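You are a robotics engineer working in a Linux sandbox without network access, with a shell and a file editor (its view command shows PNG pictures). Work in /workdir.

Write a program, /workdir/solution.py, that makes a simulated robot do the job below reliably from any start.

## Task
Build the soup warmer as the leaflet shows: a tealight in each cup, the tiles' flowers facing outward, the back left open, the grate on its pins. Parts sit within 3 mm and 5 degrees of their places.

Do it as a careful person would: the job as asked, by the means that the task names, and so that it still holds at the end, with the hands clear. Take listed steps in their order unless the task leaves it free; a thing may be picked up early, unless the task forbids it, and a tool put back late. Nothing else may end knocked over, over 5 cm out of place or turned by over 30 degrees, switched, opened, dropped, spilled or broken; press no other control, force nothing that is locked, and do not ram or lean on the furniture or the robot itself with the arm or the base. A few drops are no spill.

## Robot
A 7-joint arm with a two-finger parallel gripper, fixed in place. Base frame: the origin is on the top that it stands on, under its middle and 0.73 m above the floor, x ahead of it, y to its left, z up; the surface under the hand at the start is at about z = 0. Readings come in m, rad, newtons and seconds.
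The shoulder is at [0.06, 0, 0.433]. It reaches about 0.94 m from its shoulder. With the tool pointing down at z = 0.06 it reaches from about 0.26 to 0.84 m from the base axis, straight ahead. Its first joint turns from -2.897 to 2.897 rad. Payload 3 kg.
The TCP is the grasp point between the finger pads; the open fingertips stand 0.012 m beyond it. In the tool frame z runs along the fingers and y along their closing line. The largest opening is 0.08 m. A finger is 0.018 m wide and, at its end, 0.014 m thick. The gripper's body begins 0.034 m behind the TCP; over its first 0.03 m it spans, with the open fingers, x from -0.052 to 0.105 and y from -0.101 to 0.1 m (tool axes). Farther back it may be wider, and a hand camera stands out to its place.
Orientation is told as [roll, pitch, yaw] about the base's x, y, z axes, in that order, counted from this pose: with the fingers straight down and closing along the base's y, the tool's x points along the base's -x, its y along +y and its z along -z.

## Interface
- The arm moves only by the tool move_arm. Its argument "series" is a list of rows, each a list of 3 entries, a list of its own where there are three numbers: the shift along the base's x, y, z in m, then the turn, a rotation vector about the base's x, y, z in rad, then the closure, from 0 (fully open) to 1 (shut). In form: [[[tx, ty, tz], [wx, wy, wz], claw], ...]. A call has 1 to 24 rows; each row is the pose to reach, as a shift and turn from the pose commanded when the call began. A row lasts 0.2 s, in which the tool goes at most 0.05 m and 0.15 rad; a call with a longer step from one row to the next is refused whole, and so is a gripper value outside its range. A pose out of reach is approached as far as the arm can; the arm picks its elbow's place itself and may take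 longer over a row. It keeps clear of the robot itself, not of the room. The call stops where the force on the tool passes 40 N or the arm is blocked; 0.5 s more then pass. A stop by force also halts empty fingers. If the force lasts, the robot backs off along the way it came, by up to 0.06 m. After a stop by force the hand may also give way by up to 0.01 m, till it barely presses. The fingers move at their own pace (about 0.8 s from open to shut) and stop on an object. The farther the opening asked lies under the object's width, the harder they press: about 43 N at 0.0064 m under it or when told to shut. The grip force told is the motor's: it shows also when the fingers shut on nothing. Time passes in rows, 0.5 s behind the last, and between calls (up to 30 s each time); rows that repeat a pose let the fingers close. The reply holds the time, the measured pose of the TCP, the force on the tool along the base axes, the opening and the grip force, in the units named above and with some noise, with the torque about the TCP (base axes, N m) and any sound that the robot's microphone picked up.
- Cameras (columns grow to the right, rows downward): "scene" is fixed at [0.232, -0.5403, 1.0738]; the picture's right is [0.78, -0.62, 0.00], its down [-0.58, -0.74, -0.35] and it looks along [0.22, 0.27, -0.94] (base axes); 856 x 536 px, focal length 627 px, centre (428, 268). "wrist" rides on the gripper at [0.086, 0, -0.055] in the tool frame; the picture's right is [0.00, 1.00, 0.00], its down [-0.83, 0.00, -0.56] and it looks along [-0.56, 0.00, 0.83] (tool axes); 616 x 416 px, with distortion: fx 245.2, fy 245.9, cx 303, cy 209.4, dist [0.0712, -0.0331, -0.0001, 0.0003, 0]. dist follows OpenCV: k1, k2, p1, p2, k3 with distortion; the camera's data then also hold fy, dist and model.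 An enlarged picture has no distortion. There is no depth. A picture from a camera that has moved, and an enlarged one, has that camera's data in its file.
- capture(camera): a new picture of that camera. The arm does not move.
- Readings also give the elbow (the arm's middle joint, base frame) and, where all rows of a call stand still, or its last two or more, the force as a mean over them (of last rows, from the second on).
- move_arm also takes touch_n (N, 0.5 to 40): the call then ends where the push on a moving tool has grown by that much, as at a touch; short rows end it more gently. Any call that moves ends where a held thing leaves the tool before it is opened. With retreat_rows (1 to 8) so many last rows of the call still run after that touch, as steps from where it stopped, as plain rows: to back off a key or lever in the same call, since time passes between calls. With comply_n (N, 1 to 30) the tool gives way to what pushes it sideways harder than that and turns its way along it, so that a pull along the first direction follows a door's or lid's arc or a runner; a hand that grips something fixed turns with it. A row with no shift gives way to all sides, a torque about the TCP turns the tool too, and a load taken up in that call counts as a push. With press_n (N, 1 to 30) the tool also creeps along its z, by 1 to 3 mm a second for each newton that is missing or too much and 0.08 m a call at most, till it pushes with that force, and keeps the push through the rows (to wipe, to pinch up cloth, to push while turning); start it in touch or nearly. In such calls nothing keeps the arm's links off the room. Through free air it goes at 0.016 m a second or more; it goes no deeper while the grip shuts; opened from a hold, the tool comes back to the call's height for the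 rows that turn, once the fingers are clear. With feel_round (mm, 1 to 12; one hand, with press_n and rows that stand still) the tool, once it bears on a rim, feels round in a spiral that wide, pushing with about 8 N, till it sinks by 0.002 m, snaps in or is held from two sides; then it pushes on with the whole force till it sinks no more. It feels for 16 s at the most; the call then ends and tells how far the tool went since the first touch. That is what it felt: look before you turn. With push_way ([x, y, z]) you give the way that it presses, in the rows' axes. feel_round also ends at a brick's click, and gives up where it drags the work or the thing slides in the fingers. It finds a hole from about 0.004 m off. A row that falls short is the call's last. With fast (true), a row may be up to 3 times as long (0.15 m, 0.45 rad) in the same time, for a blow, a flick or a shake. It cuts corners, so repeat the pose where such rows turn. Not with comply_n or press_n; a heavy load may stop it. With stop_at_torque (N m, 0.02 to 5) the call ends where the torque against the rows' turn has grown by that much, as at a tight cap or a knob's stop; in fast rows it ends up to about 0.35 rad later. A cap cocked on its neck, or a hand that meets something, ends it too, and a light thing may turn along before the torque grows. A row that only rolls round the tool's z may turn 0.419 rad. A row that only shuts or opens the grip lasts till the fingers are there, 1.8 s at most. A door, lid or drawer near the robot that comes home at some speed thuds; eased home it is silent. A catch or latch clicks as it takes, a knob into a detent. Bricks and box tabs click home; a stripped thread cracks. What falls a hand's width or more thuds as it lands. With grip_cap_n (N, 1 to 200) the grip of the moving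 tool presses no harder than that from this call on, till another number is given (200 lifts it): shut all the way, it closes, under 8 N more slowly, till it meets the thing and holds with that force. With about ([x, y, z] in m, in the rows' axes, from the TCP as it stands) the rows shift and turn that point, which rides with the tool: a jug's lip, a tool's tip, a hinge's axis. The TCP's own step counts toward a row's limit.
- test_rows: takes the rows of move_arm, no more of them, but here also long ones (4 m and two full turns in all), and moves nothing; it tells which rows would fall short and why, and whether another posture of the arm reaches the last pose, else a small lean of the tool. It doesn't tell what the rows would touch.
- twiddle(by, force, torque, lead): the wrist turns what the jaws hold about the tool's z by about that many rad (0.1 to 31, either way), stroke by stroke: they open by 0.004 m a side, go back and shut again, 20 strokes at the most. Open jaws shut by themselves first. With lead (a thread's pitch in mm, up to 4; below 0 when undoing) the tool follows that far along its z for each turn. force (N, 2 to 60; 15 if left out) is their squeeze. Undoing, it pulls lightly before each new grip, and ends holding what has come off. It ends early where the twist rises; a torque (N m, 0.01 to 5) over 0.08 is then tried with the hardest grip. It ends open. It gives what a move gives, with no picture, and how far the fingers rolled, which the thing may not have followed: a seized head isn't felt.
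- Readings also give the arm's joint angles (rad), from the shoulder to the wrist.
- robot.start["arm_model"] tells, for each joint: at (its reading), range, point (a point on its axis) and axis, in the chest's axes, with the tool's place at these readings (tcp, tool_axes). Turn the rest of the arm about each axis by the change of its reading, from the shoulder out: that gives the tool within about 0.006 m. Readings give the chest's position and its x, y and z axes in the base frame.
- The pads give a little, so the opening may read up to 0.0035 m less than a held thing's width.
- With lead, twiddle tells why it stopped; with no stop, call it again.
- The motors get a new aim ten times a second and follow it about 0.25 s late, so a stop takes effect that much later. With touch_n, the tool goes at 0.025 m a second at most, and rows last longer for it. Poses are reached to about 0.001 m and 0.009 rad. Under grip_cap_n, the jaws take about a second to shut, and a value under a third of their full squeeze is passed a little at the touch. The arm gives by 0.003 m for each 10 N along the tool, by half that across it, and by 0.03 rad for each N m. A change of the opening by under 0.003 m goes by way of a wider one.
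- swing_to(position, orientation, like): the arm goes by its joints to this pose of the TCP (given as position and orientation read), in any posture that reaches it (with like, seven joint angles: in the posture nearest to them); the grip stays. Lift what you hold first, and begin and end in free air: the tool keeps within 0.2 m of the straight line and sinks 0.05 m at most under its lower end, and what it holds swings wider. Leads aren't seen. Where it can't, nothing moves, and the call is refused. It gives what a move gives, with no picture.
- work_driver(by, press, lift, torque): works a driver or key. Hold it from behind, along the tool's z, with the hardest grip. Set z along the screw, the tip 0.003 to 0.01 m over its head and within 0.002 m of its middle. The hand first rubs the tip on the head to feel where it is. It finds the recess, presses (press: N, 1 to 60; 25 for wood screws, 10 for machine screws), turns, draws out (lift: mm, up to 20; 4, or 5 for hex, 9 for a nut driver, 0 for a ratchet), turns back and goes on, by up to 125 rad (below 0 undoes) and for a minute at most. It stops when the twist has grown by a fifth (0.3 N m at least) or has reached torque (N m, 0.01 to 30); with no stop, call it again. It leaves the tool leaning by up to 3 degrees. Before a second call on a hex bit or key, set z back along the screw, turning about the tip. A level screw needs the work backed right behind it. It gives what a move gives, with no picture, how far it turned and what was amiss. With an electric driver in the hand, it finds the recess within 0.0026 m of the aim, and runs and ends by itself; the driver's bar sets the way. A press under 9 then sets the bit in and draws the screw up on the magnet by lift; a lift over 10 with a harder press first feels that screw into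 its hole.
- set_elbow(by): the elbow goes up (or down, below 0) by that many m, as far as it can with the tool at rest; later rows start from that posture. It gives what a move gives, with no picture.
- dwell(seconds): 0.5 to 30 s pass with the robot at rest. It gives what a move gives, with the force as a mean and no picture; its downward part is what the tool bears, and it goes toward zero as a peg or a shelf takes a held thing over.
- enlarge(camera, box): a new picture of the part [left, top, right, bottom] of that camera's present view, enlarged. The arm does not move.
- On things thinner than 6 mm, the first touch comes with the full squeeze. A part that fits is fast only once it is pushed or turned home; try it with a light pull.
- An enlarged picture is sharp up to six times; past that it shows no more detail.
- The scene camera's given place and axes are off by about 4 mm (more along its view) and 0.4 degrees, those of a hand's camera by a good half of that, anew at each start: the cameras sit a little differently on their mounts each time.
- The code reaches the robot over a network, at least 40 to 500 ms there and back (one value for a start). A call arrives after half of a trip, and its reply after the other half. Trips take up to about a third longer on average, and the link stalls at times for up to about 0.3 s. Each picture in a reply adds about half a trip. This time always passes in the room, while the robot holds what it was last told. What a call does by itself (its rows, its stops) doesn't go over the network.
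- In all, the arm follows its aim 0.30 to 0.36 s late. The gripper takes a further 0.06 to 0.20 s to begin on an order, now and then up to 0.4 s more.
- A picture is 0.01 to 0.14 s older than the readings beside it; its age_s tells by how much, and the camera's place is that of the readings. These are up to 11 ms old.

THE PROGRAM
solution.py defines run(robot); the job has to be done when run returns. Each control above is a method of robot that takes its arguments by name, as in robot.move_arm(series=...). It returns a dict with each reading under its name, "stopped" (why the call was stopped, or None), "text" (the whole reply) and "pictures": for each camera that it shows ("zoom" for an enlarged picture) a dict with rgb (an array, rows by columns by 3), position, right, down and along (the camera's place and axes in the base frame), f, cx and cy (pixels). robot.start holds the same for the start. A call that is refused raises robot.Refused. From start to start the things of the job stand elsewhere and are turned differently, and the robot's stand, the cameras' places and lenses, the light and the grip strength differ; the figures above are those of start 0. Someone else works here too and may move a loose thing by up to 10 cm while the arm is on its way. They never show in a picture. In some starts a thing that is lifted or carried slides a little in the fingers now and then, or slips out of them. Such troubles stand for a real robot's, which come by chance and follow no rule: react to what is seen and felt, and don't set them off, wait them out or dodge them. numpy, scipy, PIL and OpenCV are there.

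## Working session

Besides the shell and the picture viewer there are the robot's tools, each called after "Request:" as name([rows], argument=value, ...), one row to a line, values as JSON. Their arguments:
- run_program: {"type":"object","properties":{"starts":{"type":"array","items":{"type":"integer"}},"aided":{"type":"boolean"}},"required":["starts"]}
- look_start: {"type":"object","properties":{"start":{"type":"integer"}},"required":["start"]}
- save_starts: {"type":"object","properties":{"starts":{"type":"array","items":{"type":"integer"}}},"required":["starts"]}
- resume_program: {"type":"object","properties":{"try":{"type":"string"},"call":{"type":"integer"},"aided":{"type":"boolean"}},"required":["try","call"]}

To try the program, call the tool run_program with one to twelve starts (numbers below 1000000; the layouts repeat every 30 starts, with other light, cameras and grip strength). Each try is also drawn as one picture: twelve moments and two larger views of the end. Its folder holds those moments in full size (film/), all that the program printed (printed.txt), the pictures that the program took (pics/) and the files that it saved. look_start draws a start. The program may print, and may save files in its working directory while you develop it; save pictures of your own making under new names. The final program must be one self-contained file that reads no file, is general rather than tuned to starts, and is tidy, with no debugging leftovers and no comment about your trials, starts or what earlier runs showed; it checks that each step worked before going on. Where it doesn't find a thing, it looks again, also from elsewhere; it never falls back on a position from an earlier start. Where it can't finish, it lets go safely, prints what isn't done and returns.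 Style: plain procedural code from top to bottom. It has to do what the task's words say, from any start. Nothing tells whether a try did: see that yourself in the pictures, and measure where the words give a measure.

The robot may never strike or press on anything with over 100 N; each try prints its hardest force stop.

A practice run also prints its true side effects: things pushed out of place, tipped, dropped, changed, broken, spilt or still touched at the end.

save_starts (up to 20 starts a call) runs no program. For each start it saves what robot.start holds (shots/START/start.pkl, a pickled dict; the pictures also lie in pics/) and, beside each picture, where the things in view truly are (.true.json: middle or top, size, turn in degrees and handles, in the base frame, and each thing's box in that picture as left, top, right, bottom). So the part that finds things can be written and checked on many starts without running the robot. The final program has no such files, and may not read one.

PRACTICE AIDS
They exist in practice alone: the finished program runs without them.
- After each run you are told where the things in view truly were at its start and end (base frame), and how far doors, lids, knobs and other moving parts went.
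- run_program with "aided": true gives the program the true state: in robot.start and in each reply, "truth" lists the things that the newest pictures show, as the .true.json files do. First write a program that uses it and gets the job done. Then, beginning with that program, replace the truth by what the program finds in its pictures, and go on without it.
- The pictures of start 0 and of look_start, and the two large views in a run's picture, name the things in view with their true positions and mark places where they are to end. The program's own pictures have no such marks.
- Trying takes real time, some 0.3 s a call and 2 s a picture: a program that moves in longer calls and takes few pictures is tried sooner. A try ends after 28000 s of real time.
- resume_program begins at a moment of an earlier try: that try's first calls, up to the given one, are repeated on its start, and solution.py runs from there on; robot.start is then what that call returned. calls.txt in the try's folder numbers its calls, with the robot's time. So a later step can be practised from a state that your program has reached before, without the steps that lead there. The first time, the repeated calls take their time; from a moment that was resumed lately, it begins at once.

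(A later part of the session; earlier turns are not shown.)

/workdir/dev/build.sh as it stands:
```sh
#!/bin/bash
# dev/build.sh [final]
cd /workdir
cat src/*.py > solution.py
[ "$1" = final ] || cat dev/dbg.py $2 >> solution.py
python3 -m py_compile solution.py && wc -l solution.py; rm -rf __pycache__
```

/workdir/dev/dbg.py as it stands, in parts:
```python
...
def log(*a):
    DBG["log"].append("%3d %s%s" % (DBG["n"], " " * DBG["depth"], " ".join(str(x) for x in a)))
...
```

```bash
cd /workdir
wc runs/009_start9/log.txt; head -90 runs/009_start9/log.txt | cut -c1-260
```

```text
  810 14233 73214 runs/009_start9/log.txt
  0  SURVEY 0
 28  fit#2 base 0.99 [2.66 -1.21 0.00 | -0.0 -0.0 -0.3] E(0.5 0.2 0.0 y0 t0) 
 28  fit#3 base 0.99 [0.00 -0.01 -0.00 | -0.0 -0.0 -0.1] E(0.5 0.2 0.0 y-0 t0) 
 28  MOVE_BASE [2.66 -1.22 0.00 | -0.0 -0.0 -0.4]
 35  fit#33 tile 0.44 [-3.03 3.48 -1.81 | 0.0 -0.0 -1.4] E(90.6 265.2 -9.8 y-66 t0) 
 35  fit#34 tile 0.30 [1.02 0.15 0.68 | -0.0 -0.0 0.1] E(84.3 256.6 -7.3 y-55 t0) 
 35  fit#35 tile 0.20 [-4.66 -0.65 -1.95 | -0.0 0.0 2.4] E(141.9 207.4 -9.9 y97 t0) 
 35 mount [-1.77 1.94 1.64 | 0.2 -0.3 0.2]
 35 parts 12 baE(0.5 0.2 0.0 y-0 t0) grE(0.7 -0.5 -0.0 y0 t0) poE(-0.3 0.1 -0.8 y1 t0) poE(-0.2 -0.1 -0.1 y-0 t0) poE(-0.5 -0.1 -0.7 y-0 t0) poE(0.2 -0.4 -0.6 y1 t0) cuE(0.7 0.9 1.1 y0 t0) cuE(0.2 0.3 1.8 y0 t0) tiE(-0.0 -0.6 -0.4 y0 t0) tiE(-0.5 0.0 1.1 y0 t0
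 36 CHOOSE cup cost 0.0 part (350.2 -262.7 10.8 y-0.0 t2.8) hand (350.3 -263.2 20.3 y-15.0 t2.8) -> (465.3 -40.6 36.5 y15.0 t0.1)  t99 [-0.24  0.74  0.01  1.66  0.09  0.74 -1.52]
 40  fit#53 cup 0.95 [0.35 -0.66 -2.12 | -0.5 1.2 13.6] E(0.5 -0.3 -0.3 y0 t0) 
 40 PICK_UP False gap 58.1
 41 CHOOSE cup cost 0.0 part (350.5 -263.3 8.7 y13.6 t2.9) hand (350.8 -263.6 18.2 y13.6 t2.9) -> (465.3 -40.6 36.5 y45.0 t0.1)  t117 [-0.46  0.46 -0.14  2.61  0.67  0.14 -0.99]
 44  fit#54 tealight 0.68 [-7.39 -6.73 -1.37 | -0.0 0.0 0.0] E(-58.2 281.5 -9.4 y0 t0) 
 44  fit#55 tealight 0.70 [-8.67 -6.44 -1.31 | 0.0 0.0 0.0] E(-65.1 286.6 -9.3 y0 t0) 
 44  fit#56 tealight 0.79 [-7.21 -7.25 -1.46 | -0.0 0.0 -0.0] E(-45.2 268.5 -9.5 y0 t0) 
 45  fit#57 cup 0.97 [0.45 0.49 -0.75 | -0.9 0.4 8.8] E(0.8 0.3 -1.0 y0 t0) 
 47  fit#58 cup 0.65 [0.05 0.01 -0.17 | -0.6 -1.4 -0.0] E(0.8 0.4 -1.2 y0 t0) 
 56  settle 6 [0.69 -0.05 0.63 | 0.1 0.2 0.2]
 58 PICK_UP True gap 44.4
 60  fit#59 base 0.97 [0.07 0.08 0.00 | -0.0 0.0 0.0] E(0.7 0.2 0.0 y-0 t0) 
 61  fit#60 cup 1.00 [-0.01 0.42 1.21 | -0.7 0.9 -0.0] E(1.4 0.8 0.3 y0 t1) hold
 66  settle 3 [-0.13 0.17 0.20 | -0.1 -0.1 0.1]
 67  fit#61 base 0.95 [0.21 0.17 0.01 | -0.0 -0.0 -0.0] E(0.8 0.2 0.0 y-0 t0) 
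 68  fit#62 cup 1.00 [-0.04 0.02 -0.00 | -0.1 -0.1 0.0] E(1.4 1.2 0.3 y0 t1) hold
 74  settle 6 [0.04 0.12 0.10 | -0.2 -0.2 -0.0]
 75  lower False left 0.9 drift [0.1 0.5]
 78  fit#63 cup 0.72 [1.14 0.09 -2.17 | -0.0 1.4 0.2] E(1.1 1.3 -1.2 y0 t0) 
 78 PUT_IN True gap 58.4
 79 CHOOSE cup cost 0.0 part (524.7 -328.1 10.1 y0.0 t5.6) hand (524.6 -329.0 19.6 y-45.1 t5.6) -> (425.8 -1.0 36.5 y-15.0 t0.1)  t181 [-0.02  0.43 -0.02  2.62  0.33  0.09 -1.15]
 82  fit#64 tile 0.67 [2.47 5.77 -0.03 | 0.0 0.0 -5.3] E(5.3 1.3 -0.0 y-0 t0) 
 82  fit#65 tile 0.67 [1.74 3.46 -0.13 | 0.0 0.0 4.7] E(5.5 1.3 -0.1 y-0 t0) 
 82  fit#66 tile 0.67 [0.85 4.40 -0.07 | 0.0 0.0 -5.3] E(5.4 1.3 -0.1 y-0 t0) 
 82  fit#67 tile 0.67 [1.72 3.43 -0.21 | 0.0 0.0 4.8] E(5.7 1.3 -0.2 y-0 t0) 
 82  fit#68 tile 0.67 [2.63 5.75 0.03 | 0.0 0.0 -5.3] E(5.2 1.3 0.0 y-0 t0) 
 82  fit#69 tile 0.69 [3.31 5.19 -0.19 | 0.0 0.0 4.8] E(5.6 1.3 -0.2 y-0 t0) 
 82  fit#70 tealight 0.00 [-4.38 0.59 -0.67 | 0.0 -0.0 -0.0] E(433.0 -8.4 -8.7 y0 t0) 
 82  fit#71 tealight 0.00 [-4.91 -1.76 -0.75 | 0.0 -0.0 -0.0] E(421.7 -20.0 -8.8 y0 t0) 
 82  fit#72 tealight 0.00 [1.62 -1.41 0.15 | 0.0 -0.0 -0.0] E(-130.2 -358.4 -7.9 y0 t0) 
 82  fit#73 tealight 0.00 [1.50 -1.27 0.13 | 0.0 -0.0 -0.0] E(-129.9 -358.7 -7.9 y0 t0) 
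 82  fit#74 tealight 0.00 [-2.59 -1.64 -0.36 | 0.0 -0.0 -0.0] E(399.2 -40.2 -8.4 y0 t0) 
 83  fit#75 cup 0.75 [0.06 -0.91 -1.07 | -0.2 1.8 14.8] E(0.8 0.1 -0.0 y0 t0) 
 83 PICK_UP False gap 58.4
 84 CHOOSE cup cost 0.0 part (524.8 -328.9 9.0 y14.9 t5.3) hand (525.0 -329.7 18.4 y-120.0 t5.3) -> (425.8 -1.0 36.5 y-75.0 t0.1)  t189 [-0.23  0.74 -0.37  2.01  0.66  0.57 -0.32]
 87  fit#76 tealight 0.00 [-2.85 -0.97 0.05 | 0.0 0.0 -0.0] E(71.3 -376.8 -8.0 y0 t0) 
 87  fit#77 tealight 0.16 [2.97 0.88 0.32 | -0.0 0.0 -0.0] E(-186.0 -289.7 -7.7 y0 t0) 
 88  fit#78 cup 0.83 [-0.85 -0.05 -0.55 | -0.5 -1.6 -13.7] E(-0.1 -0.1 -0.6 y0 t0) 
 88 PICK_UP False gap 58.4
 89  TEST row 11, 12, 13, 14, 15, 16, 17, 18, 19, 20 (row 11: joint 7 at its end (1 is at the shoulder); short by 0.027 m and 1.71 rad; another posture of the arm reaches
 90 CHOOSE cup cost 0.0 part (523.9 -329.1 8.4 y1.2 t4.8) hand (523.9 -329.9 17.9 y-118.8 t4.8) -> (425.8 -1.0 36.5 y-75.0 t0.1)  t198 [-0.    0.84 -0.61  1.97  0.86  0.7   0.9 ]
 93  fit#79 tealight 0.00 [-3.25 2.89 -0.36 | -0.0 0.0 -0.0] E(73.7 -375.3 -8.4 y0 t0) 
 93  fit#80 tealight 0.16 [2.57 -0.05 0.26 | -0.0 0.0 -0.0] E(-188.4 -287.9 -7.7 y0 t0) 
 93  fit#81 tealight 0.00 [-2.65 2.20 -0.27 | -0.0 0.0 -0.0] E(75.1 -373.6 -8.3 y0 t0) 
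 94  fit#82 cup 0.93 [-0.34 -0.02 -0.10 | -0.6 -0.8 -8.0] E(-0.4 -0.1 -0.7 y0 t0) 
 96  fit#83 cup 0.78 [-0.02 0.24 0.69 | -2.4 -0.2 -0.1] E(-0.4 0.1 0.0 y0 t0) 
102  MOVE {} z35.3 F [-0.3, -0.3, 0.2] T [-0.02, 0.0, -0.01] gap 0.0 stopped in row 3: the held thing left the tool; the commanded pose is now the measured one
102 PICK_UP True gap 0.0
103 PUT_IN False gap 0.0
103 FORGET cup (425.8 -2.2 70.6 y44.9 t0.2)
106 fit#84 cup 0.57 [1.83 -3.42 -1.41 | 0.1 -0.0 0.0] E(1.8 -4.0 -1.4 y0 t0) 
106 fit#85 tealight 0.00 [-0.15 0.13 -0.03 | -0.0 0.0 -0.0] E(422.5 -32.1 -8.0 y0 t0) 
106 fit#86 tealight 0.00 [-4.31 6.50 -0.97 | -0.0 -0.0 -0.0] E(390.3 -33.7 -9.0 y0 t0) 
106 fit#87 tealight 0.26 [7.27 1.20 -0.46 | 0.0 -0.0 0.0] E(-373.3 -100.2 -8.5 y0 t0) 
106 fit#88 tealight 0.00 [-5.28 8.74 -1.23 | -0.0 -0.0 -0.0] E(395.7 -29.5 -9.2 y0 t0) 
106 fit#89 tealight 0.00 [-3.36 5.74 -0.79 | 0.0 -0.0 -0.0] E(386.8 -35.7 -8.8 y0 t0) 
107  TEST row 17, 18, 19 (row 17: joint 7 at its end (1 is at the shoulder); short by 0.023 m and 1.309 rad; another posture of the arm reaches the last pose)
108 CHOOSE cup cost 0.0 part (525.8 -333.0 7.6 y0.0 t0.1) hand (525.8 -333.0 17.1 y-120.0 t0.1) -> (425.8 -1.0 36.5 y-75.0 t0.1)  t230 [ 0.68  0.26 -0.52  2.77  0.69  0.2   0.81]
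111  fit#90 tealight 0.00 [-6.18 1.81 -0.34 | -0.0 -0.0 0.0] E(77.6 -368.4 -8.3 y0 t0) 
111  fit#91 tealight 0.00 [3.76 1.33 -0.20 | -0.0 -0.0 -0.0] E(-124.0 -349.7 -8.2 y0 t0) 
111  fit#92 tealight 0.19 [1.98 5.21 -0.31 | -0.0 0.0 -0.0] E(-182.2 -293.8 -8.3 y0 t0) 
111  fit#93 tealight 0.00 [3.39 4.58 -0.51 | -0.0 0.0 0.0] E(-175.2 -300.0 -8.5 y0 t0) 
111  fit#94 tealight 0.00 [-5.40 2.24 -0.36 | -0.0 -0.0 -0.0] E(74.4 -371.6 -8.4 y0 t0) 
112  fit#95 cup 1.00 [-2.49 3.70 0.25 | -0.3 0.2 0.1] E(-0.7 -0.3 -1.2 y0 t0) 
114  fit#96 cup 0.80 [0.15 0.19 1.07 | 1.6 -1.1 0.0] E(-0.5 -0.1 -0.1 y0 t0) 
119 PICK_UP True gap 44.2
121  fit#97 base 0.98 [0.00 0.11 0.00 | -0.0 -0.0 0.0] E(0.6 0.3 0.0 y-0 t0) 
122  fit#98 cup 1.00 [0.90 0.37 -0.22 | -0.1 -0.4 0.0] E(-0.0 -0.9 -0.3 y0 t2) hold
130  settle 6 [-0.18 0.00 0.96 | 0.1 -0.0 -0.3]
131  fit#99 base 0.95 [0.10 -0.02 0.01 | -0.0 -0.0 -0.0] E(0.6 0.1 0.0 y-0 t0) 
132  fit#100 cup 1.00 [-0.05 -0.02 0.03 | 0.0 -0.0 -0.0] E(0.2 -0.3 -0.0 y0 t1) hold
140  settle 6 [-0.19 0.08 -0.31 | -0.2 -0.1 -0.2]
141  fit#101 base 0.90 [0.25 0.09 0.02 | -0.0 -0.0 -0.0] E(0.8 0.1 0.0 y-0 t0) 
142  fit#102 cup 1.00 [-0.03 -0.00 0.04 | -0.0 0.1 -0.0] E(0.4 -0.2 -0.1 y0 t1) hold
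148  settle 6 [0.24 -0.14 -0.07 | 0.3 -0.2 0.2]
149   MOVE {'touch_n': 4} z36.9 F [0.2, -0.4, 0.5] T [0.01, 0.01, -0.01] gap 0.0442 mean force: [2.19, -0.92, 1.29] / stopped in row 11: the force on the tool changed by as much as was asked; the commanded pose now lies on the row's line, as far along as the t
149  lower True left 1.0 drift [-0.1 -0.7]
152  fit#103 cup 0.73 [-0.48 0.06 -1.28 | -0.2 0.1 -0.0] E(0.4 -0.3 -0.3 y0 t0) 
152 PUT_IN True gap 58.3
153 CHOOSE tealight cost 0.0 part (576.0 -158.9 16.2 y0.0 t0.7) hand (575.9 -159.0 27.2 y30.0 t0.7) -> (465.3 -40.6 49.5 y45.0 t0.1)  t303 [ 0.43  0.41 -0.22  2.67  1.02  0.11  0.52]
157  fit#104 tile 0.60 [2.51 0.20 -0.24 | 0.1 -0.0 2.7] E(3.9 -3.0 -0.2 y8 t0) 
```

View /workdir/runs/009_start9/film.png

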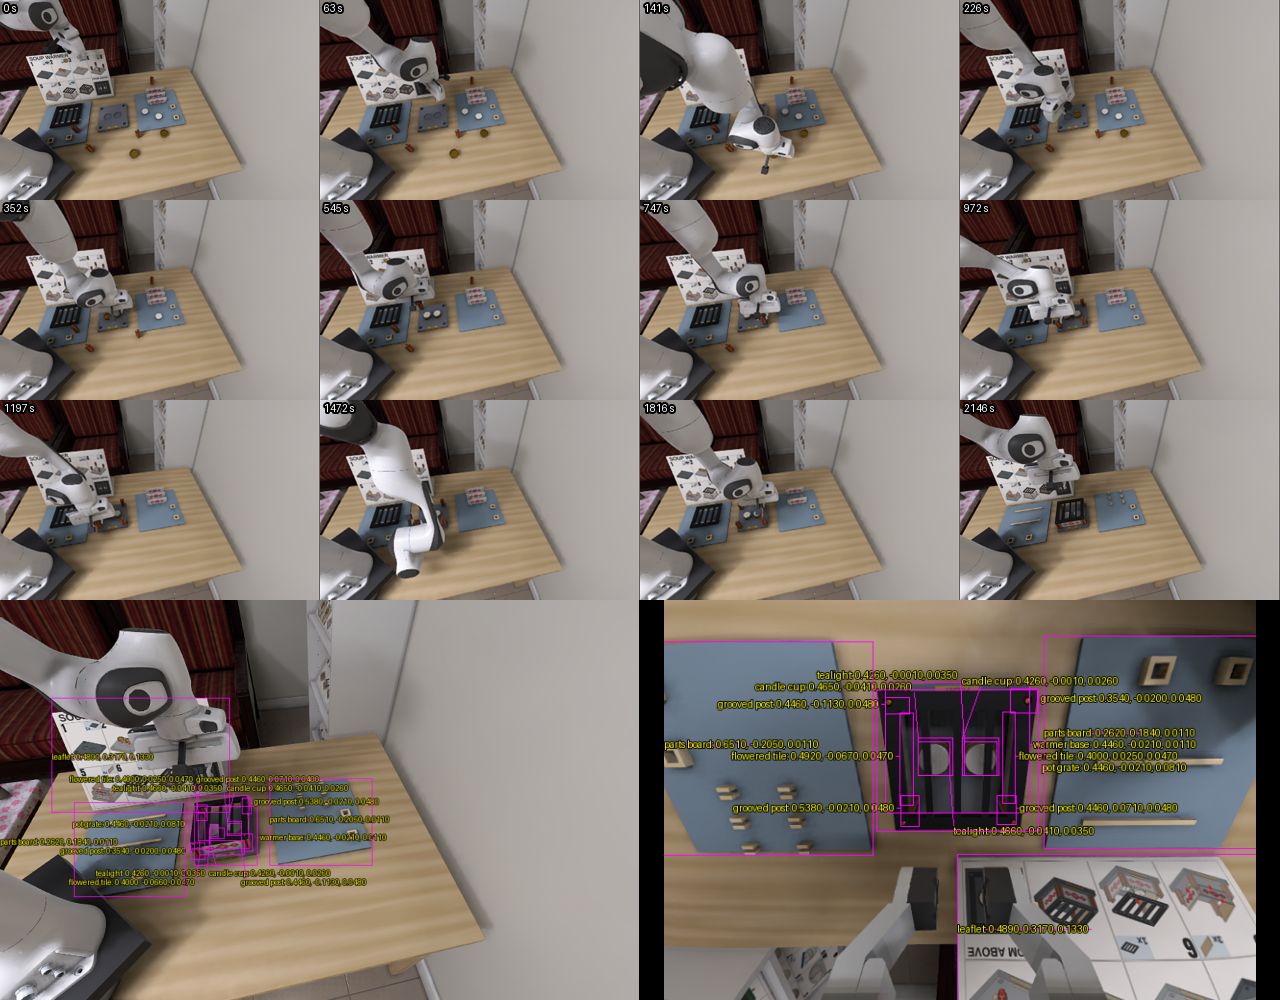

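```bash
cd /workdir && ls -la --time-style=full-iso runs/009_start9/{solution.py,log.txt,calls.txt} runs/009_start9/pics/000_scene.png | cut -c30-; ls runs/009_start9/pics/*.png | wc -l; tail -n +91 runs/009_start9/log.txt | grep -v "fit#.* tealight 0.[0-8]" | grep -v "fit#.* base\|settle\|TEST" | sed -e 's/the commanded pose.*//' -e 's/stopped in row/row/' -e 's/the force on the tool changed by as much as was asked/TOUCH/' -e 's/mean force/mF/' | awk '!/fit#/ || /hold/' | cut -c1-175 | head -150
```

```text
02 1970-01-01 00:00:00.000000000 +0000 runs/009_start9/calls.txt
14 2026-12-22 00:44:20.481174888 +0000 runs/009_start9/log.txt
52 1970-01-01 00:00:00.000000000 +0000 runs/009_start9/pics/000_scene.png
99 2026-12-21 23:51:34.278597408 +0000 runs/009_start9/solution.py
298
169 PICK_UP True gap 36.5
172  fit#116 tealight 0.96 [2.21 0.12 -1.29 | 0.1 -0.4 0.0] E(2.0 1.3 -1.3 y0 t1) hold
182  fit#118 tealight 1.00 [-1.98 0.17 1.17 | -0.0 0.3 0.0] E(0.2 -0.1 0.2 y0 t0) hold
192  fit#120 tealight 1.00 [0.09 -0.00 -0.06 | -0.0 -0.0 -0.0] E(-0.1 0.1 0.5 y0 t0) hold
202  fit#122 tealight 1.00 [-0.05 -0.01 0.04 | 0.0 0.0 -0.0] E(0.7 0.3 0.3 y0 t0) hold
209   MOVE {'touch_n': 4} z47.4 F [-0.4, 0.9, 0.6] T [0.0, -0.02, 0.01] gap 0.0365 row 15: TOUCH; 
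209  lower True left 2.2 drift [ 0.2 -0.1]
212 PUT_IN True gap 51.7
213 CHOOSE tealight cost 0.0 part (592.9 -246.3 16.6 y0.0 t0.2) hand (592.9 -246.4 27.6 y75.0 t0.2) -> (425.8 -1.0 49.5 y105.0 t0.1)  t398 [-0.01  0.38 -0.05  2.64  0.17  0.12
233 PICK_UP True gap 36.1
236  fit#133 tealight 1.00 [0.47 0.49 -0.78 | -0.7 0.7 0.0] E(-0.1 1.2 -0.1 y0 t0) hold
246  fit#135 tealight 1.00 [-0.78 -0.18 0.20 | 0.4 -0.7 -0.0] E(0.6 0.3 0.7 y0 t1) hold
253   MOVE {'touch_n': 4} z47.7 F [0.7, 0.3, 1.3] T [0.01, 0.03, -0.01] gap 0.0361 row 14: TOUCH; 
253  lower True left 2.3 drift [-0.4  0.1]
256 PUT_IN True gap 51.5
257 CHOOSE post cost 0.0 part (433.8 -223.1 36.9 y73.0 t0.0) hand (433.8 -223.0 57.9 y-17.0 t0.0) -> (445.6 71.1 68.6 y45.0 t0.1)  t470 [-0.15  0.34  0.07  2.76 -0.27  0.06 -1
274 PICK_UP True gap 19.7
277  fit#145 post 0.94 [0.35 0.27 0.07 | 0.2 0.3 -0.0] E(0.5 1.2 -0.7 y0 t1) hold
287  fit#147 post 0.94 [-0.15 -0.01 0.10 | 0.0 -0.1 -0.2] E(1.1 0.7 -0.5 y0 t0) hold
294   MOVE {'touch_n': 4} z77.2 F [0.9, 0.1, -0.6] T [0.06, 0.0, -0.06] gap 0.0197 row 8: TOUCH; 
294  lower True left 10.4 drift [0.4 0.3]
297  fit#149 post 0.93 [-0.00 0.00 0.00 | 0.0 0.0 -0.0] E(0.6 0.9 0.1 y0 t0) hold
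304   MOVE {'touch_n': 4} z68.1 F [0.1, -0.4, -0.2] T [-0.01, -0.01, 0.0] gap 0.0197 mF: [-0.33, -0.25, 1.01] / row 18: TOUCH; 
304  lower True left 1.3 drift [0.5 0.4]
307 PUT_IN True gap 36.1
308 CHOOSE post cost 0.0 part (809.7 -42.9 36.2 y9.9 t0.0) hand (809.7 -42.9 57.2 y99.9 t0.0) -> (537.5 -20.9 68.5 y135.0 t0.1)  t558 [ 0.18  0.29  0.    2.72  0.02  0.13 -0.6
329 PICK_UP True gap 19.7
332  fit#157 post 0.91 [0.12 0.30 0.03 | -0.2 0.1 0.3] E(-0.1 1.4 -0.6 y0 t0) hold
342  fit#159 post 0.93 [-0.01 0.01 -0.00 | 0.0 0.1 0.0] E(-0.1 1.1 -0.2 y0 t0) hold
349   MOVE {'touch_n': 4} z77.7 F [-0.2, 1.5, 0.1] T [0.03, -0.02, 0.0] gap 0.0197 row 6: TOUCH; 
349  lower True left 11.2 drift [0.2 0.1]
351  MOVE_BASE [-0.66 -0.05 0.09 | -0.1 -0.3 0.3]
352  fit#162 post 0.92 [-0.02 0.00 0.01 | 0.0 0.0 -0.0] E(-0.2 0.4 -0.1 y-0 t0) hold
362  fit#164 post 0.93 [0.01 0.00 -0.01 | 0.0 -0.0 0.0] E(-0.3 0.7 -0.3 y0 t0) hold
369   MOVE {'touch_n': 4} z67.6 F [-0.5, -1.0, 0.3] T [-0.02, 0.01, 0.02] gap 0.0197 mF: [-1.75, -0.03, 3.32] / row 19: TOUCH; 
369  lower True left 0.8 drift [-0.8 -0.4]
372 PUT_IN True gap 35.9
373 CHOOSE post cost 1.5 part (270.2 67.6 44.4 y57.0 t0.0) hand (271.7 69.8 64.8 y57.0 t26.0) -> (447.2 -110.2 68.3 y45.3 t26.1)  t664 [-0.36  0.43  0.26  2.43 -0.36  0.32 -2.
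388 PICK_UP True gap 19.7
390  MOVE_BASE [8.69 7.36 -0.11 | 0.0 0.3 -6.6]
391  fit#170 post 0.93 [0.10 0.30 0.06 | -0.3 0.2 -0.2] E(0.4 -0.0 -0.6 y0 t0) hold
393  MOVE_BASE [-2.60 -0.48 -0.01 | -0.0 -0.0 91.9]
394  fit#173 post 0.92 [-0.03 -0.03 0.04 | 0.0 -0.0 -0.0] E(0.6 0.0 -0.5 y-0 t0) hold
403  MOVE_BASE [0.69 5.61 -0.01 | -0.0 -0.0 -91.3]
404  fit#176 post 0.91 [-0.03 -0.01 0.00 | -0.0 -0.0 0.0] E(1.0 0.9 -0.8 y-0 t0) hold
406  MOVE_BASE [5.54 0.39 0.04 | 0.1 0.0 1.4]
407  fit#179 post 0.91 [0.02 0.00 -0.01 | 0.0 0.0 -0.0] E(1.1 0.5 -0.6 y0 t1) hold
409  MOVE_BASE [1.86 -0.66 -0.00 | -0.0 0.1 -1.6]
410  fit#182 post 0.90 [0.01 0.00 -0.00 | 0.0 -0.0 0.0] E(0.7 0.4 -0.3 y-0 t0) hold
420  fit#185 post 0.90 [-0.03 -0.00 0.02 | -0.0 0.0 0.1] E(0.5 0.5 -0.5 y0 t0) hold
427   MOVE {'touch_n': 4} z76.3 F [0.1, 0.6, 0.2] T [0.03, 0.03, -0.01] gap 0.0197 row 8: TOUCH; 
427  lower True left 10.8 drift [-0.1 -0.3]
429  MOVE_BASE [-0.30 1.17 0.02 | -0.1 -0.0 0.8]
430  fit#188 post 0.90 [0.02 0.00 -0.01 | 0.0 0.0 0.0] E(0.8 0.6 -0.5 y-0 t0) hold
439  MOVE_BASE [-1.34 1.08 -0.02 | 0.0 -0.0 0.8]
440  fit#191 post 0.90 [-0.00 0.01 0.02 | 0.0 -0.0 0.0] E(0.5 0.7 -0.8 y-0 t1) hold
449  MOVE_BASE [2.96 -2.43 -0.00 | 0.0 0.0 -2.1]
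450  fit#194 post 0.91 [-0.00 -0.00 -0.00 | 0.0 -0.0 0.0] E(0.4 0.9 -0.6 y1 t0) hold
460  fit#197 post 0.91 [0.01 0.00 -0.01 | 0.0 0.1 -0.0] E(1.0 0.2 -0.4 y-0 t0) hold
467   MOVE {'touch_n': 4} z76.2 F [-0.8, 0.2, 0.2] T [-0.01, 0.02, 0.01] gap 0.0197 row 8: TOUCH; 
467  lower True left 10.6 drift [ 0.2 -0.3]
468 PUT_IN False gap 19.7
468 SET_DOWN
470   MOVE {'touch_n': 4} z55.4 F [0.1, -0.5, 0.5] T [-0.02, -0.04, 0.01] gap 0.0197 row 13: TOUCH; 
470  lower True left 4.2 drift [0.8 0.1]
473 CHOOSE post cost 0.0 part (416.1 -352.2 35.8 y45.2 t0.4) hand (415.9 -352.3 56.8 y45.2 t0.4) -> (446.2 -113.2 68.5 y38.4 t0.1)  t821 [-0.14  0.59 -0.53  2.3  -0.37  0.43 -
483 PICK_UP True gap 19.9
485  MOVE_BASE [-7.77 -7.76 -0.12 | -0.0 -0.1 6.6]
486  fit#213 post 0.88 [0.02 0.29 0.21 | 0.3 0.0 0.1] E(1.1 1.0 -0.8 y-0 t1) hold
489  fit#215 post 0.90 [0.02 0.03 0.01 | -0.0 0.0 0.1] E(1.3 0.2 -0.7 y0 t0) hold
499  fit#217 post 0.93 [-0.11 0.01 0.05 | -0.1 -0.0 0.0] E(1.1 0.7 -0.3 y0 t0) hold
506   MOVE {'touch_n': 4} z77.8 F [-0.2, 0.9, -0.2] T [0.02, 0.02, -0.03] gap 0.0199 row 8: TOUCH; 
506  lower True left 11.1 drift [0.2 0.3]
509  fit#219 post 0.94 [0.04 -0.00 -0.05 | -0.1 0.0 -0.0] E(1.1 1.0 -0.7 y-0 t0) hold
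516  lower False left 1.3 drift [-0.3 -0.5]
519 PUT_IN True gap 35.8
520 CHOOSE post cost 2.0 part (244.5 -75.1 36.3 y33.8 t0.0) hand (246.7 -73.6 56.7 y33.8 t26.0) -> (355.6 -18.7 67.9 y45.0 t26.1)  t898 [-0.28  0.3  -0.    2.69  0.01  0.14 -1
534 PICK_UP True gap 19.3
537  fit#224 post 0.61 [5.24 0.49 -4.03 | -0.9 3.7 -0.3] E(0.9 1.2 5.1 y0 t0) hold
539  MOVE {} z89.3 F [-0.3, 1.0, 4.6] T [0.03, 0.0, 0.0] gap 0.0193 mF: [-0.64, 0.73, 3.14]
540   MOVE {} z89.3 F [-0.9, 0.9, 8.2] T [0.08, 0.04, 0.02] gap 0.0193 mF: [-1.28, 1.26, 7.7]
541   MOVE {} z89.2 F [-1.7, 0.8, 13.7] T [0.09, -0.02, -0.06] gap 0.0193 mF: [-1.16, 1.51, 13.61]
542   MOVE {} z89.2 F [-0.3, -1.0, 17.0] T [0.08, -0.1, -0.02] gap 0.0193 mF: [-0.21, 0.42, 17.62]
543   MOVE {} z89.2 F [-0.5, -1.4, 20.5] T [0.0, -0.09, 0.0] gap 0.0193 mF: [-0.37, -0.72, 20.49]
544   MOVE {} z88.8 F [-0.6, -2.5, 23.8] T [-0.04, -0.11, -0.01] gap 0.0193 mF: [-0.41, -2.21, 24.1]
545   MOVE {} z88.4 F [-1.5, -2.9, 27.3] T [-0.07, -0.07, 0.02] gap 0.0193 mF: [-1.35, -3.84, 27.2]
547  fit#226 post 0.57 [-0.52 0.01 0.62 | -0.3 -1.2 0.1] E(-0.0 -0.0 5.0 y0 t5) hold
548  MOVE {} z88.3 F [-0.4, -2.6, 26.8] T [-0.09, -0.11, -0.01] gap 0.0193 
549  MOVE {} z87.0 F [-1.4, -4.2, 28.1] T [-0.12, -0.02, -0.03] gap 0.0193 mF: [-1.51, -3.56, 27.24]
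550   MOVE {} z86.9 F [-1.6, -4.2, 23.5] T [-0.07, -0.06, -0.03] gap 0.0193 mF: [-1.54, -3.53, 24.2]
551   MOVE {} z86.9 F [-2.7, -3.3, 25.8] T [-0.11, -0.01, 0.0] gap 0.0193 mF: [-2.85, -3.98, 24.75]
552   MOVE {} z86.8 F [-1.2, -2.7, 23.7] T [-0.12, -0.04, 0.0] gap 0.0193 mF: [-1.64, -2.76, 24.78]
553   MOVE {} z86.7 F [0.7, -3.5, 21.1] T [-0.04, -0.18, 0.0] gap 0.0193 mF: [0.67, -2.8, 20.66]
554   MOVE {} z86.7 F [-2.0, -1.9, 21.9] T [-0.04, -0.03, 0.03] gap 0.0193 mF: [-1.1, -1.44, 21.5]
555   MOVE {} z86.7 F [-2.2, 0.0, 21.2] T [0.01, -0.11, 0.0] gap 0.0193 mF: [-1.13, -0.91, 21.24]
557  fit#228 post 0.57 [-0.48 0.14 1.11 | -0.1 -0.9 -0.0] E(0.2 1.0 4.5 y0 t5) hold
558  MOVE {} z86.5 F [-1.6, 0.0, 20.3] T [0.0, -0.09, -0.06] gap 0.0193 
559  MOVE {} z86.5 F [-1.5, -1.7, 21.9] T [-0.01, -0.01, -0.02] gap 0.0193 mF: [-2.6, -1.31, 21.86]
560   MOVE {} z86.5 F [-2.2, -0.9, 21.0] T [-0.04, -0.03, -0.01] gap 0.0193 mF: [-2.16, -1.37, 22.0]
561   MOVE {} z86.4 F [-1.0, -1.0, 25.1] T [0.02, -0.07, -0.01] gap 0.0193 mF: [-1.39, -1.14, 23.92]
562   MOVE {} z86.4 F [-1.5, -2.1, 25.0] T [-0.06, -0.08, 0.01] gap 0.0193 mF: [-1.84, -2.3, 24.94]
563   MOVE {} z86.0 F [-2.5, -3.0, 25.6] T [-0.06, -0.05, 0.02] gap 0.0193 mF: [-1.49, -3.17, 26.42]
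564   MOVE {} z85.4 F [-2.1, -2.5, 27.2] T [-0.06, -0.03, -0.03] gap 0.0193 mF: [-2.14, -3.56, 27.44]
565   MOVE {} z85.5 F [-2.5, -3.0, 25.2] T [-0.09, 0.01, -0.02] gap 0.0193 mF: [-2.46, -3.76, 25.33]
567  fit#230 post 0.55 [-0.77 -0.25 1.16 | 0.7 -1.9 0.3] E(0.6 -0.0 4.6 y0 t6) hold
568  MOVE {} z85.7 F [-0.8, -2.0, 24.7] T [0.0, -0.11, -0.01] gap 0.0193 
569  MOVE {} z84.8 F [-3.3, -0.5, 23.5] T [0.08, -0.03, 0.01] gap 0.0193 mF: [-2.39, -0.77, 24.86]
570   MOVE {} z84.7 F [-3.1, -2.6, 28.3] T [-0.01, 0.02, -0.02] gap 0.0193 mF: [-2.81, -2.07, 28.39]
571   MOVE {} z84.5 F [-3.7, -3.2, 28.8] T [-0.04, 0.07, -0.01] gap 0.0193 mF: [-3.82, -3.45, 28.9]
572   MOVE {} z84.7 F [-5.2, -2.6, 30.2] T [0.0, 0.08, 0.0] gap 0.0193 mF: [-4.11, -2.59, 28.88]
573   MOVE {} z84.6 F [-2.5, -4.2, 28.7] T [-0.06, 0.04, -0.03] gap 0.0193 mF: [-2.54, -4.13, 28.36]
574   MOVE {} z84.6 F [-3.0, -2.7, 28.5] T [-0.02, 0.0, 0.01] gap 0.0193 mF: [-2.44, -2.6, 28.79]
575   MOVE {} z84.7 F [-1.9, -3.3, 26.9] T [-0.08, -0.04, 0.03] gap 0.0193 mF: [-1.23, -2.5, 28.66]
577  fit#232 post 0.56 [-1.13 -0.11 1.25 | 0.2 -2.2 0.3] E(0.6 -0.2 5.4 y0 t6) hold
578  MOVE {} z85.0 F [-0.5, 0.0, 30.7] T [0.06, -0.04, -0.01] gap 0.0193 
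579  MOVE {} z84.5 F [-1.2, 0.4, 2.7] T [0.05, -0.01, 0.01] gap 0.0193 mF: [0.44, 1.8, 34.28] / stops so far: 1, the hardest at 40 N / row 3: the force on the tool passed its 
580   MOVE {} z84.4 F [-1.9, 1.3, 8.8] T [0.08, 0.05, 0.01] gap 0.0193 mF: [-1.47, 0.51, 8.23] / stops so far: 1, the hardest at 40 N
581   MOVE {} z84.3 F [-3.8, -0.2, 13.4] T [0.08, 0.18, 0.05] gap 0.0193 mF: [-3.82, 0.44, 12.7] / stops so far: 1, the hardest at 40 N
582   MOVE {} z84.3 F [-4.0, 2.4, 20.2] T [0.21, 0.2, -0.01] gap 0.0193 mF: [-4.8, 2.34, 19.61] / stops so far: 1, the hardest at 40 N
583   MOVE {} z84.2 F [-3.2, 2.3, 26.6] T [0.21, 0.12, 0.01] gap 0.0193 mF: [-3.68, 2.47, 25.07] / stops so far: 1, the hardest at 40 N
584   MOVE {} z84.0 F [-4.4, 3.4, 30.1] T [0.3, 0.17, 0.0] gap 0.0193 mF: [-4.9, 3.76, 29.98] / stops so far: 1, the hardest at 40 N
585   MOVE {} z84.0 F [-4.9, 4.0, 34.8] T [0.33, 0.22, 0.0] gap 0.0193 mF: [-5.04, 3.27, 33.37] / stops so far: 1, the hardest at 40 N
587  fit#234 post 0.48 [-2.07 -0.11 1.54 | -0.2 -1.9 0.4] E(0.1 0.2 7.2 y1 t5) hold
588  MOVE {} z84.0 F [-5.5, 3.1, 34.4] T [0.3, 0.2, -0.01] gap 0.0193 stops so far: 1, the hardest at 40 N
589  MOVE {} z84.0 F [-6.2, 3.0, 34.9] T [0.31, 0.26, -0.01] gap 0.0193 mF: [-5.58, 3.49, 34.21] / stops so far: 1, the hardest at 40 N
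590   MOVE {} z84.3 F [0.0, 0.6, 3.2] T [0.1, 0.02, 0.01] gap 0.0193 mF: [-7.63, 0.85, 40.38] / stops so far: 2, the hardest at 42 N / row 3: the force on the tool passed its 
592  fit#236 post 0.49 [-1.70 -0.17 1.21 | -0.0 -1.4 0.3] E(0.2 -0.3 7.1 y0 t5) hold
594  MOVE {} z84.2 F [-2.2, 0.1, 9.0] T [0.09, 0.08, -0.03] gap 0.0193 mF: [-1.32, 0.3, 8.64] / stops so far: 2, the hardest at 42 N
595   MOVE {} z84.2 F [-1.2, -0.4, 12.3] T [0.01, 0.02, 0.0] gap 0.0193 mF: [-1.01, -0.63, 12.27] / stops so far: 2, the hardest at 42 N
596   MOVE {} z84.4 F [-2.7, -1.1, 16.9] T [0.03, 0.11, -0.02] gap 0.0193 mF: [-2.77, -0.93, 16.37] / stops so far: 2, the hardest at 42 N
597   MOVE {} z84.3 F [-3.4, -1.3, 21.6] T [0.04, 0.06, -0.01] gap 0.0193 mF: [-2.81, -1.63, 22.55] / stops so far: 2, the hardest at 42 N
598   MOVE {} z84.2 F [-2.4, -2.3, 25.4] T [0.0, 0.0, 0.01] gap 0.0193 mF: [-2.29, -1.9, 26.4] / stops so far: 2, the hardest at 42 N
599   MOVE {} z84.2 F [-2.7, -3.0, 30.6] T [-0.02, 0.02, 0.02] gap 0.0193 mF: [-2.03, -2.69, 30.01] / stops so far: 2, the hardest at 42 N
600   MOVE {} z84.4 F [-0.8, -0.6, 2.6] T [0.02, 0.04, -0.02] gap 0.0193 mF: [-2.88, -2.63, 35.06] / stops so far: 3, the hardest at 42 N / row 3: the force on the tool passed
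602  fit#238 post 0.46 [-1.66 -0.14 1.17 | -0.2 -1.4 0.4] E(0.3 0.4 7.2 y0 t5) hold
604  MOVE {} z84.3 F [-2.7, 0.6, 7.7] T [0.08, 0.17, 0.04] gap 0.0193 mF: [-3.49, 0.0, 7.49] / stops so far: 3, the hardest at 42 N
605   MOVE {} z84.3 F [-2.8, -1.7, 11.3] T [-0.01, 0.08, 0.0] gap 0.0193 mF: [-1.79, -1.57, 11.07] / stops so far: 3, the hardest at 42 N
606   MOVE {} z84.3 F [-1.4, -1.1, 18.7] T [0.01, 0.03, 0.0] gap 0.0193 mF: [-1.76, -0.99, 16.76] / stops so far: 3, the hardest at 42 N
607   MOVE {} z84.3 F [-1.0, -1.5, 21.6] T [0.02, 0.03, 0.02] gap 0.0193 mF: [-2.09, -1.35, 21.06] / stops so far: 3, the hardest at 42 N
608   MOVE {} z84.4 F [-2.5, -1.6, 25.3] T [-0.03, 0.01, -0.03] gap 0.0193 mF: [-1.87, -2.4, 24.97] / stops so far: 3, the hardest at 42 N
609   MOVE {} z84.2 F [-2.4, -1.8, 31.6] T [0.01, -0.04, -0.03] gap 0.0193 mF: [-1.31, -2.15, 31.42] / stops so far: 3, the hardest at 42 N
610   MOVE {} z84.2 F [-3.2, -2.8, 35.9] T [-0.02, 0.04, 0.0] gap 0.0193 mF: [-2.81, -2.27, 35.48] / stops so far: 3, the hardest at 42 N
612  fit#241 post 0.50 [-1.59 -0.14 1.07 | -0.2 -1.2 0.3] E(0.1 0.3 6.6 y1 t5) hold
613  MOVE {} z84.3 F [-2.2, -1.3, 36.3] T [0.09, -0.01, 0.01] gap 0.0193 stops so far: 3, the hardest at 42 N
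614  MOVE {} z84.1 F [-2.4, 0.0, 39.7] T [0.13, 0.01, 0.03] gap 0.0193 mF: [-2.67, -0.27, 39.04] / stops so far: 3, the hardest at 42 N
615   MOVE {} z84.5 F [-0.4, -0.3, 1.9] T [0.02, 0.0, 0.01] gap 0.0193 mF: [-3.96, 0.12, 42.24] / stops so far: 4, the hardest at 43 N / row 3: the force on the tool passed it
617  fit#243 post 0.51 [-1.71 -0.17 1.16 | -0.1 -1.2 0.3] E(-0.1 0.2 7.1 y0 t5) hold
619  MOVE {} z84.5 F [-3.8, 0.0, 15.1] T [0.17, 0.14, 0.04] gap 0.0193 mF: [-2.41, 1.03, 14.47] / stops so far: 4, the hardest at 43 N
620   MOVE {} z84.4 F [-3.0, -0.7, 25.1] T [0.08, 0.11, -0.01] gap 0.0193 mF: [-3.58, -0.61, 25.47] / stops so far: 4, the hardest at 43 N
621   MOVE {} z84.5 F [0.5, -0.9, 2.3] T [0.0, -0.01, 0.04] gap 0.0193 mF: [-4.79, -1.16, 39.42] / stops so far: 5, the hardest at 43 N / row 3: the force on the tool passed i
```

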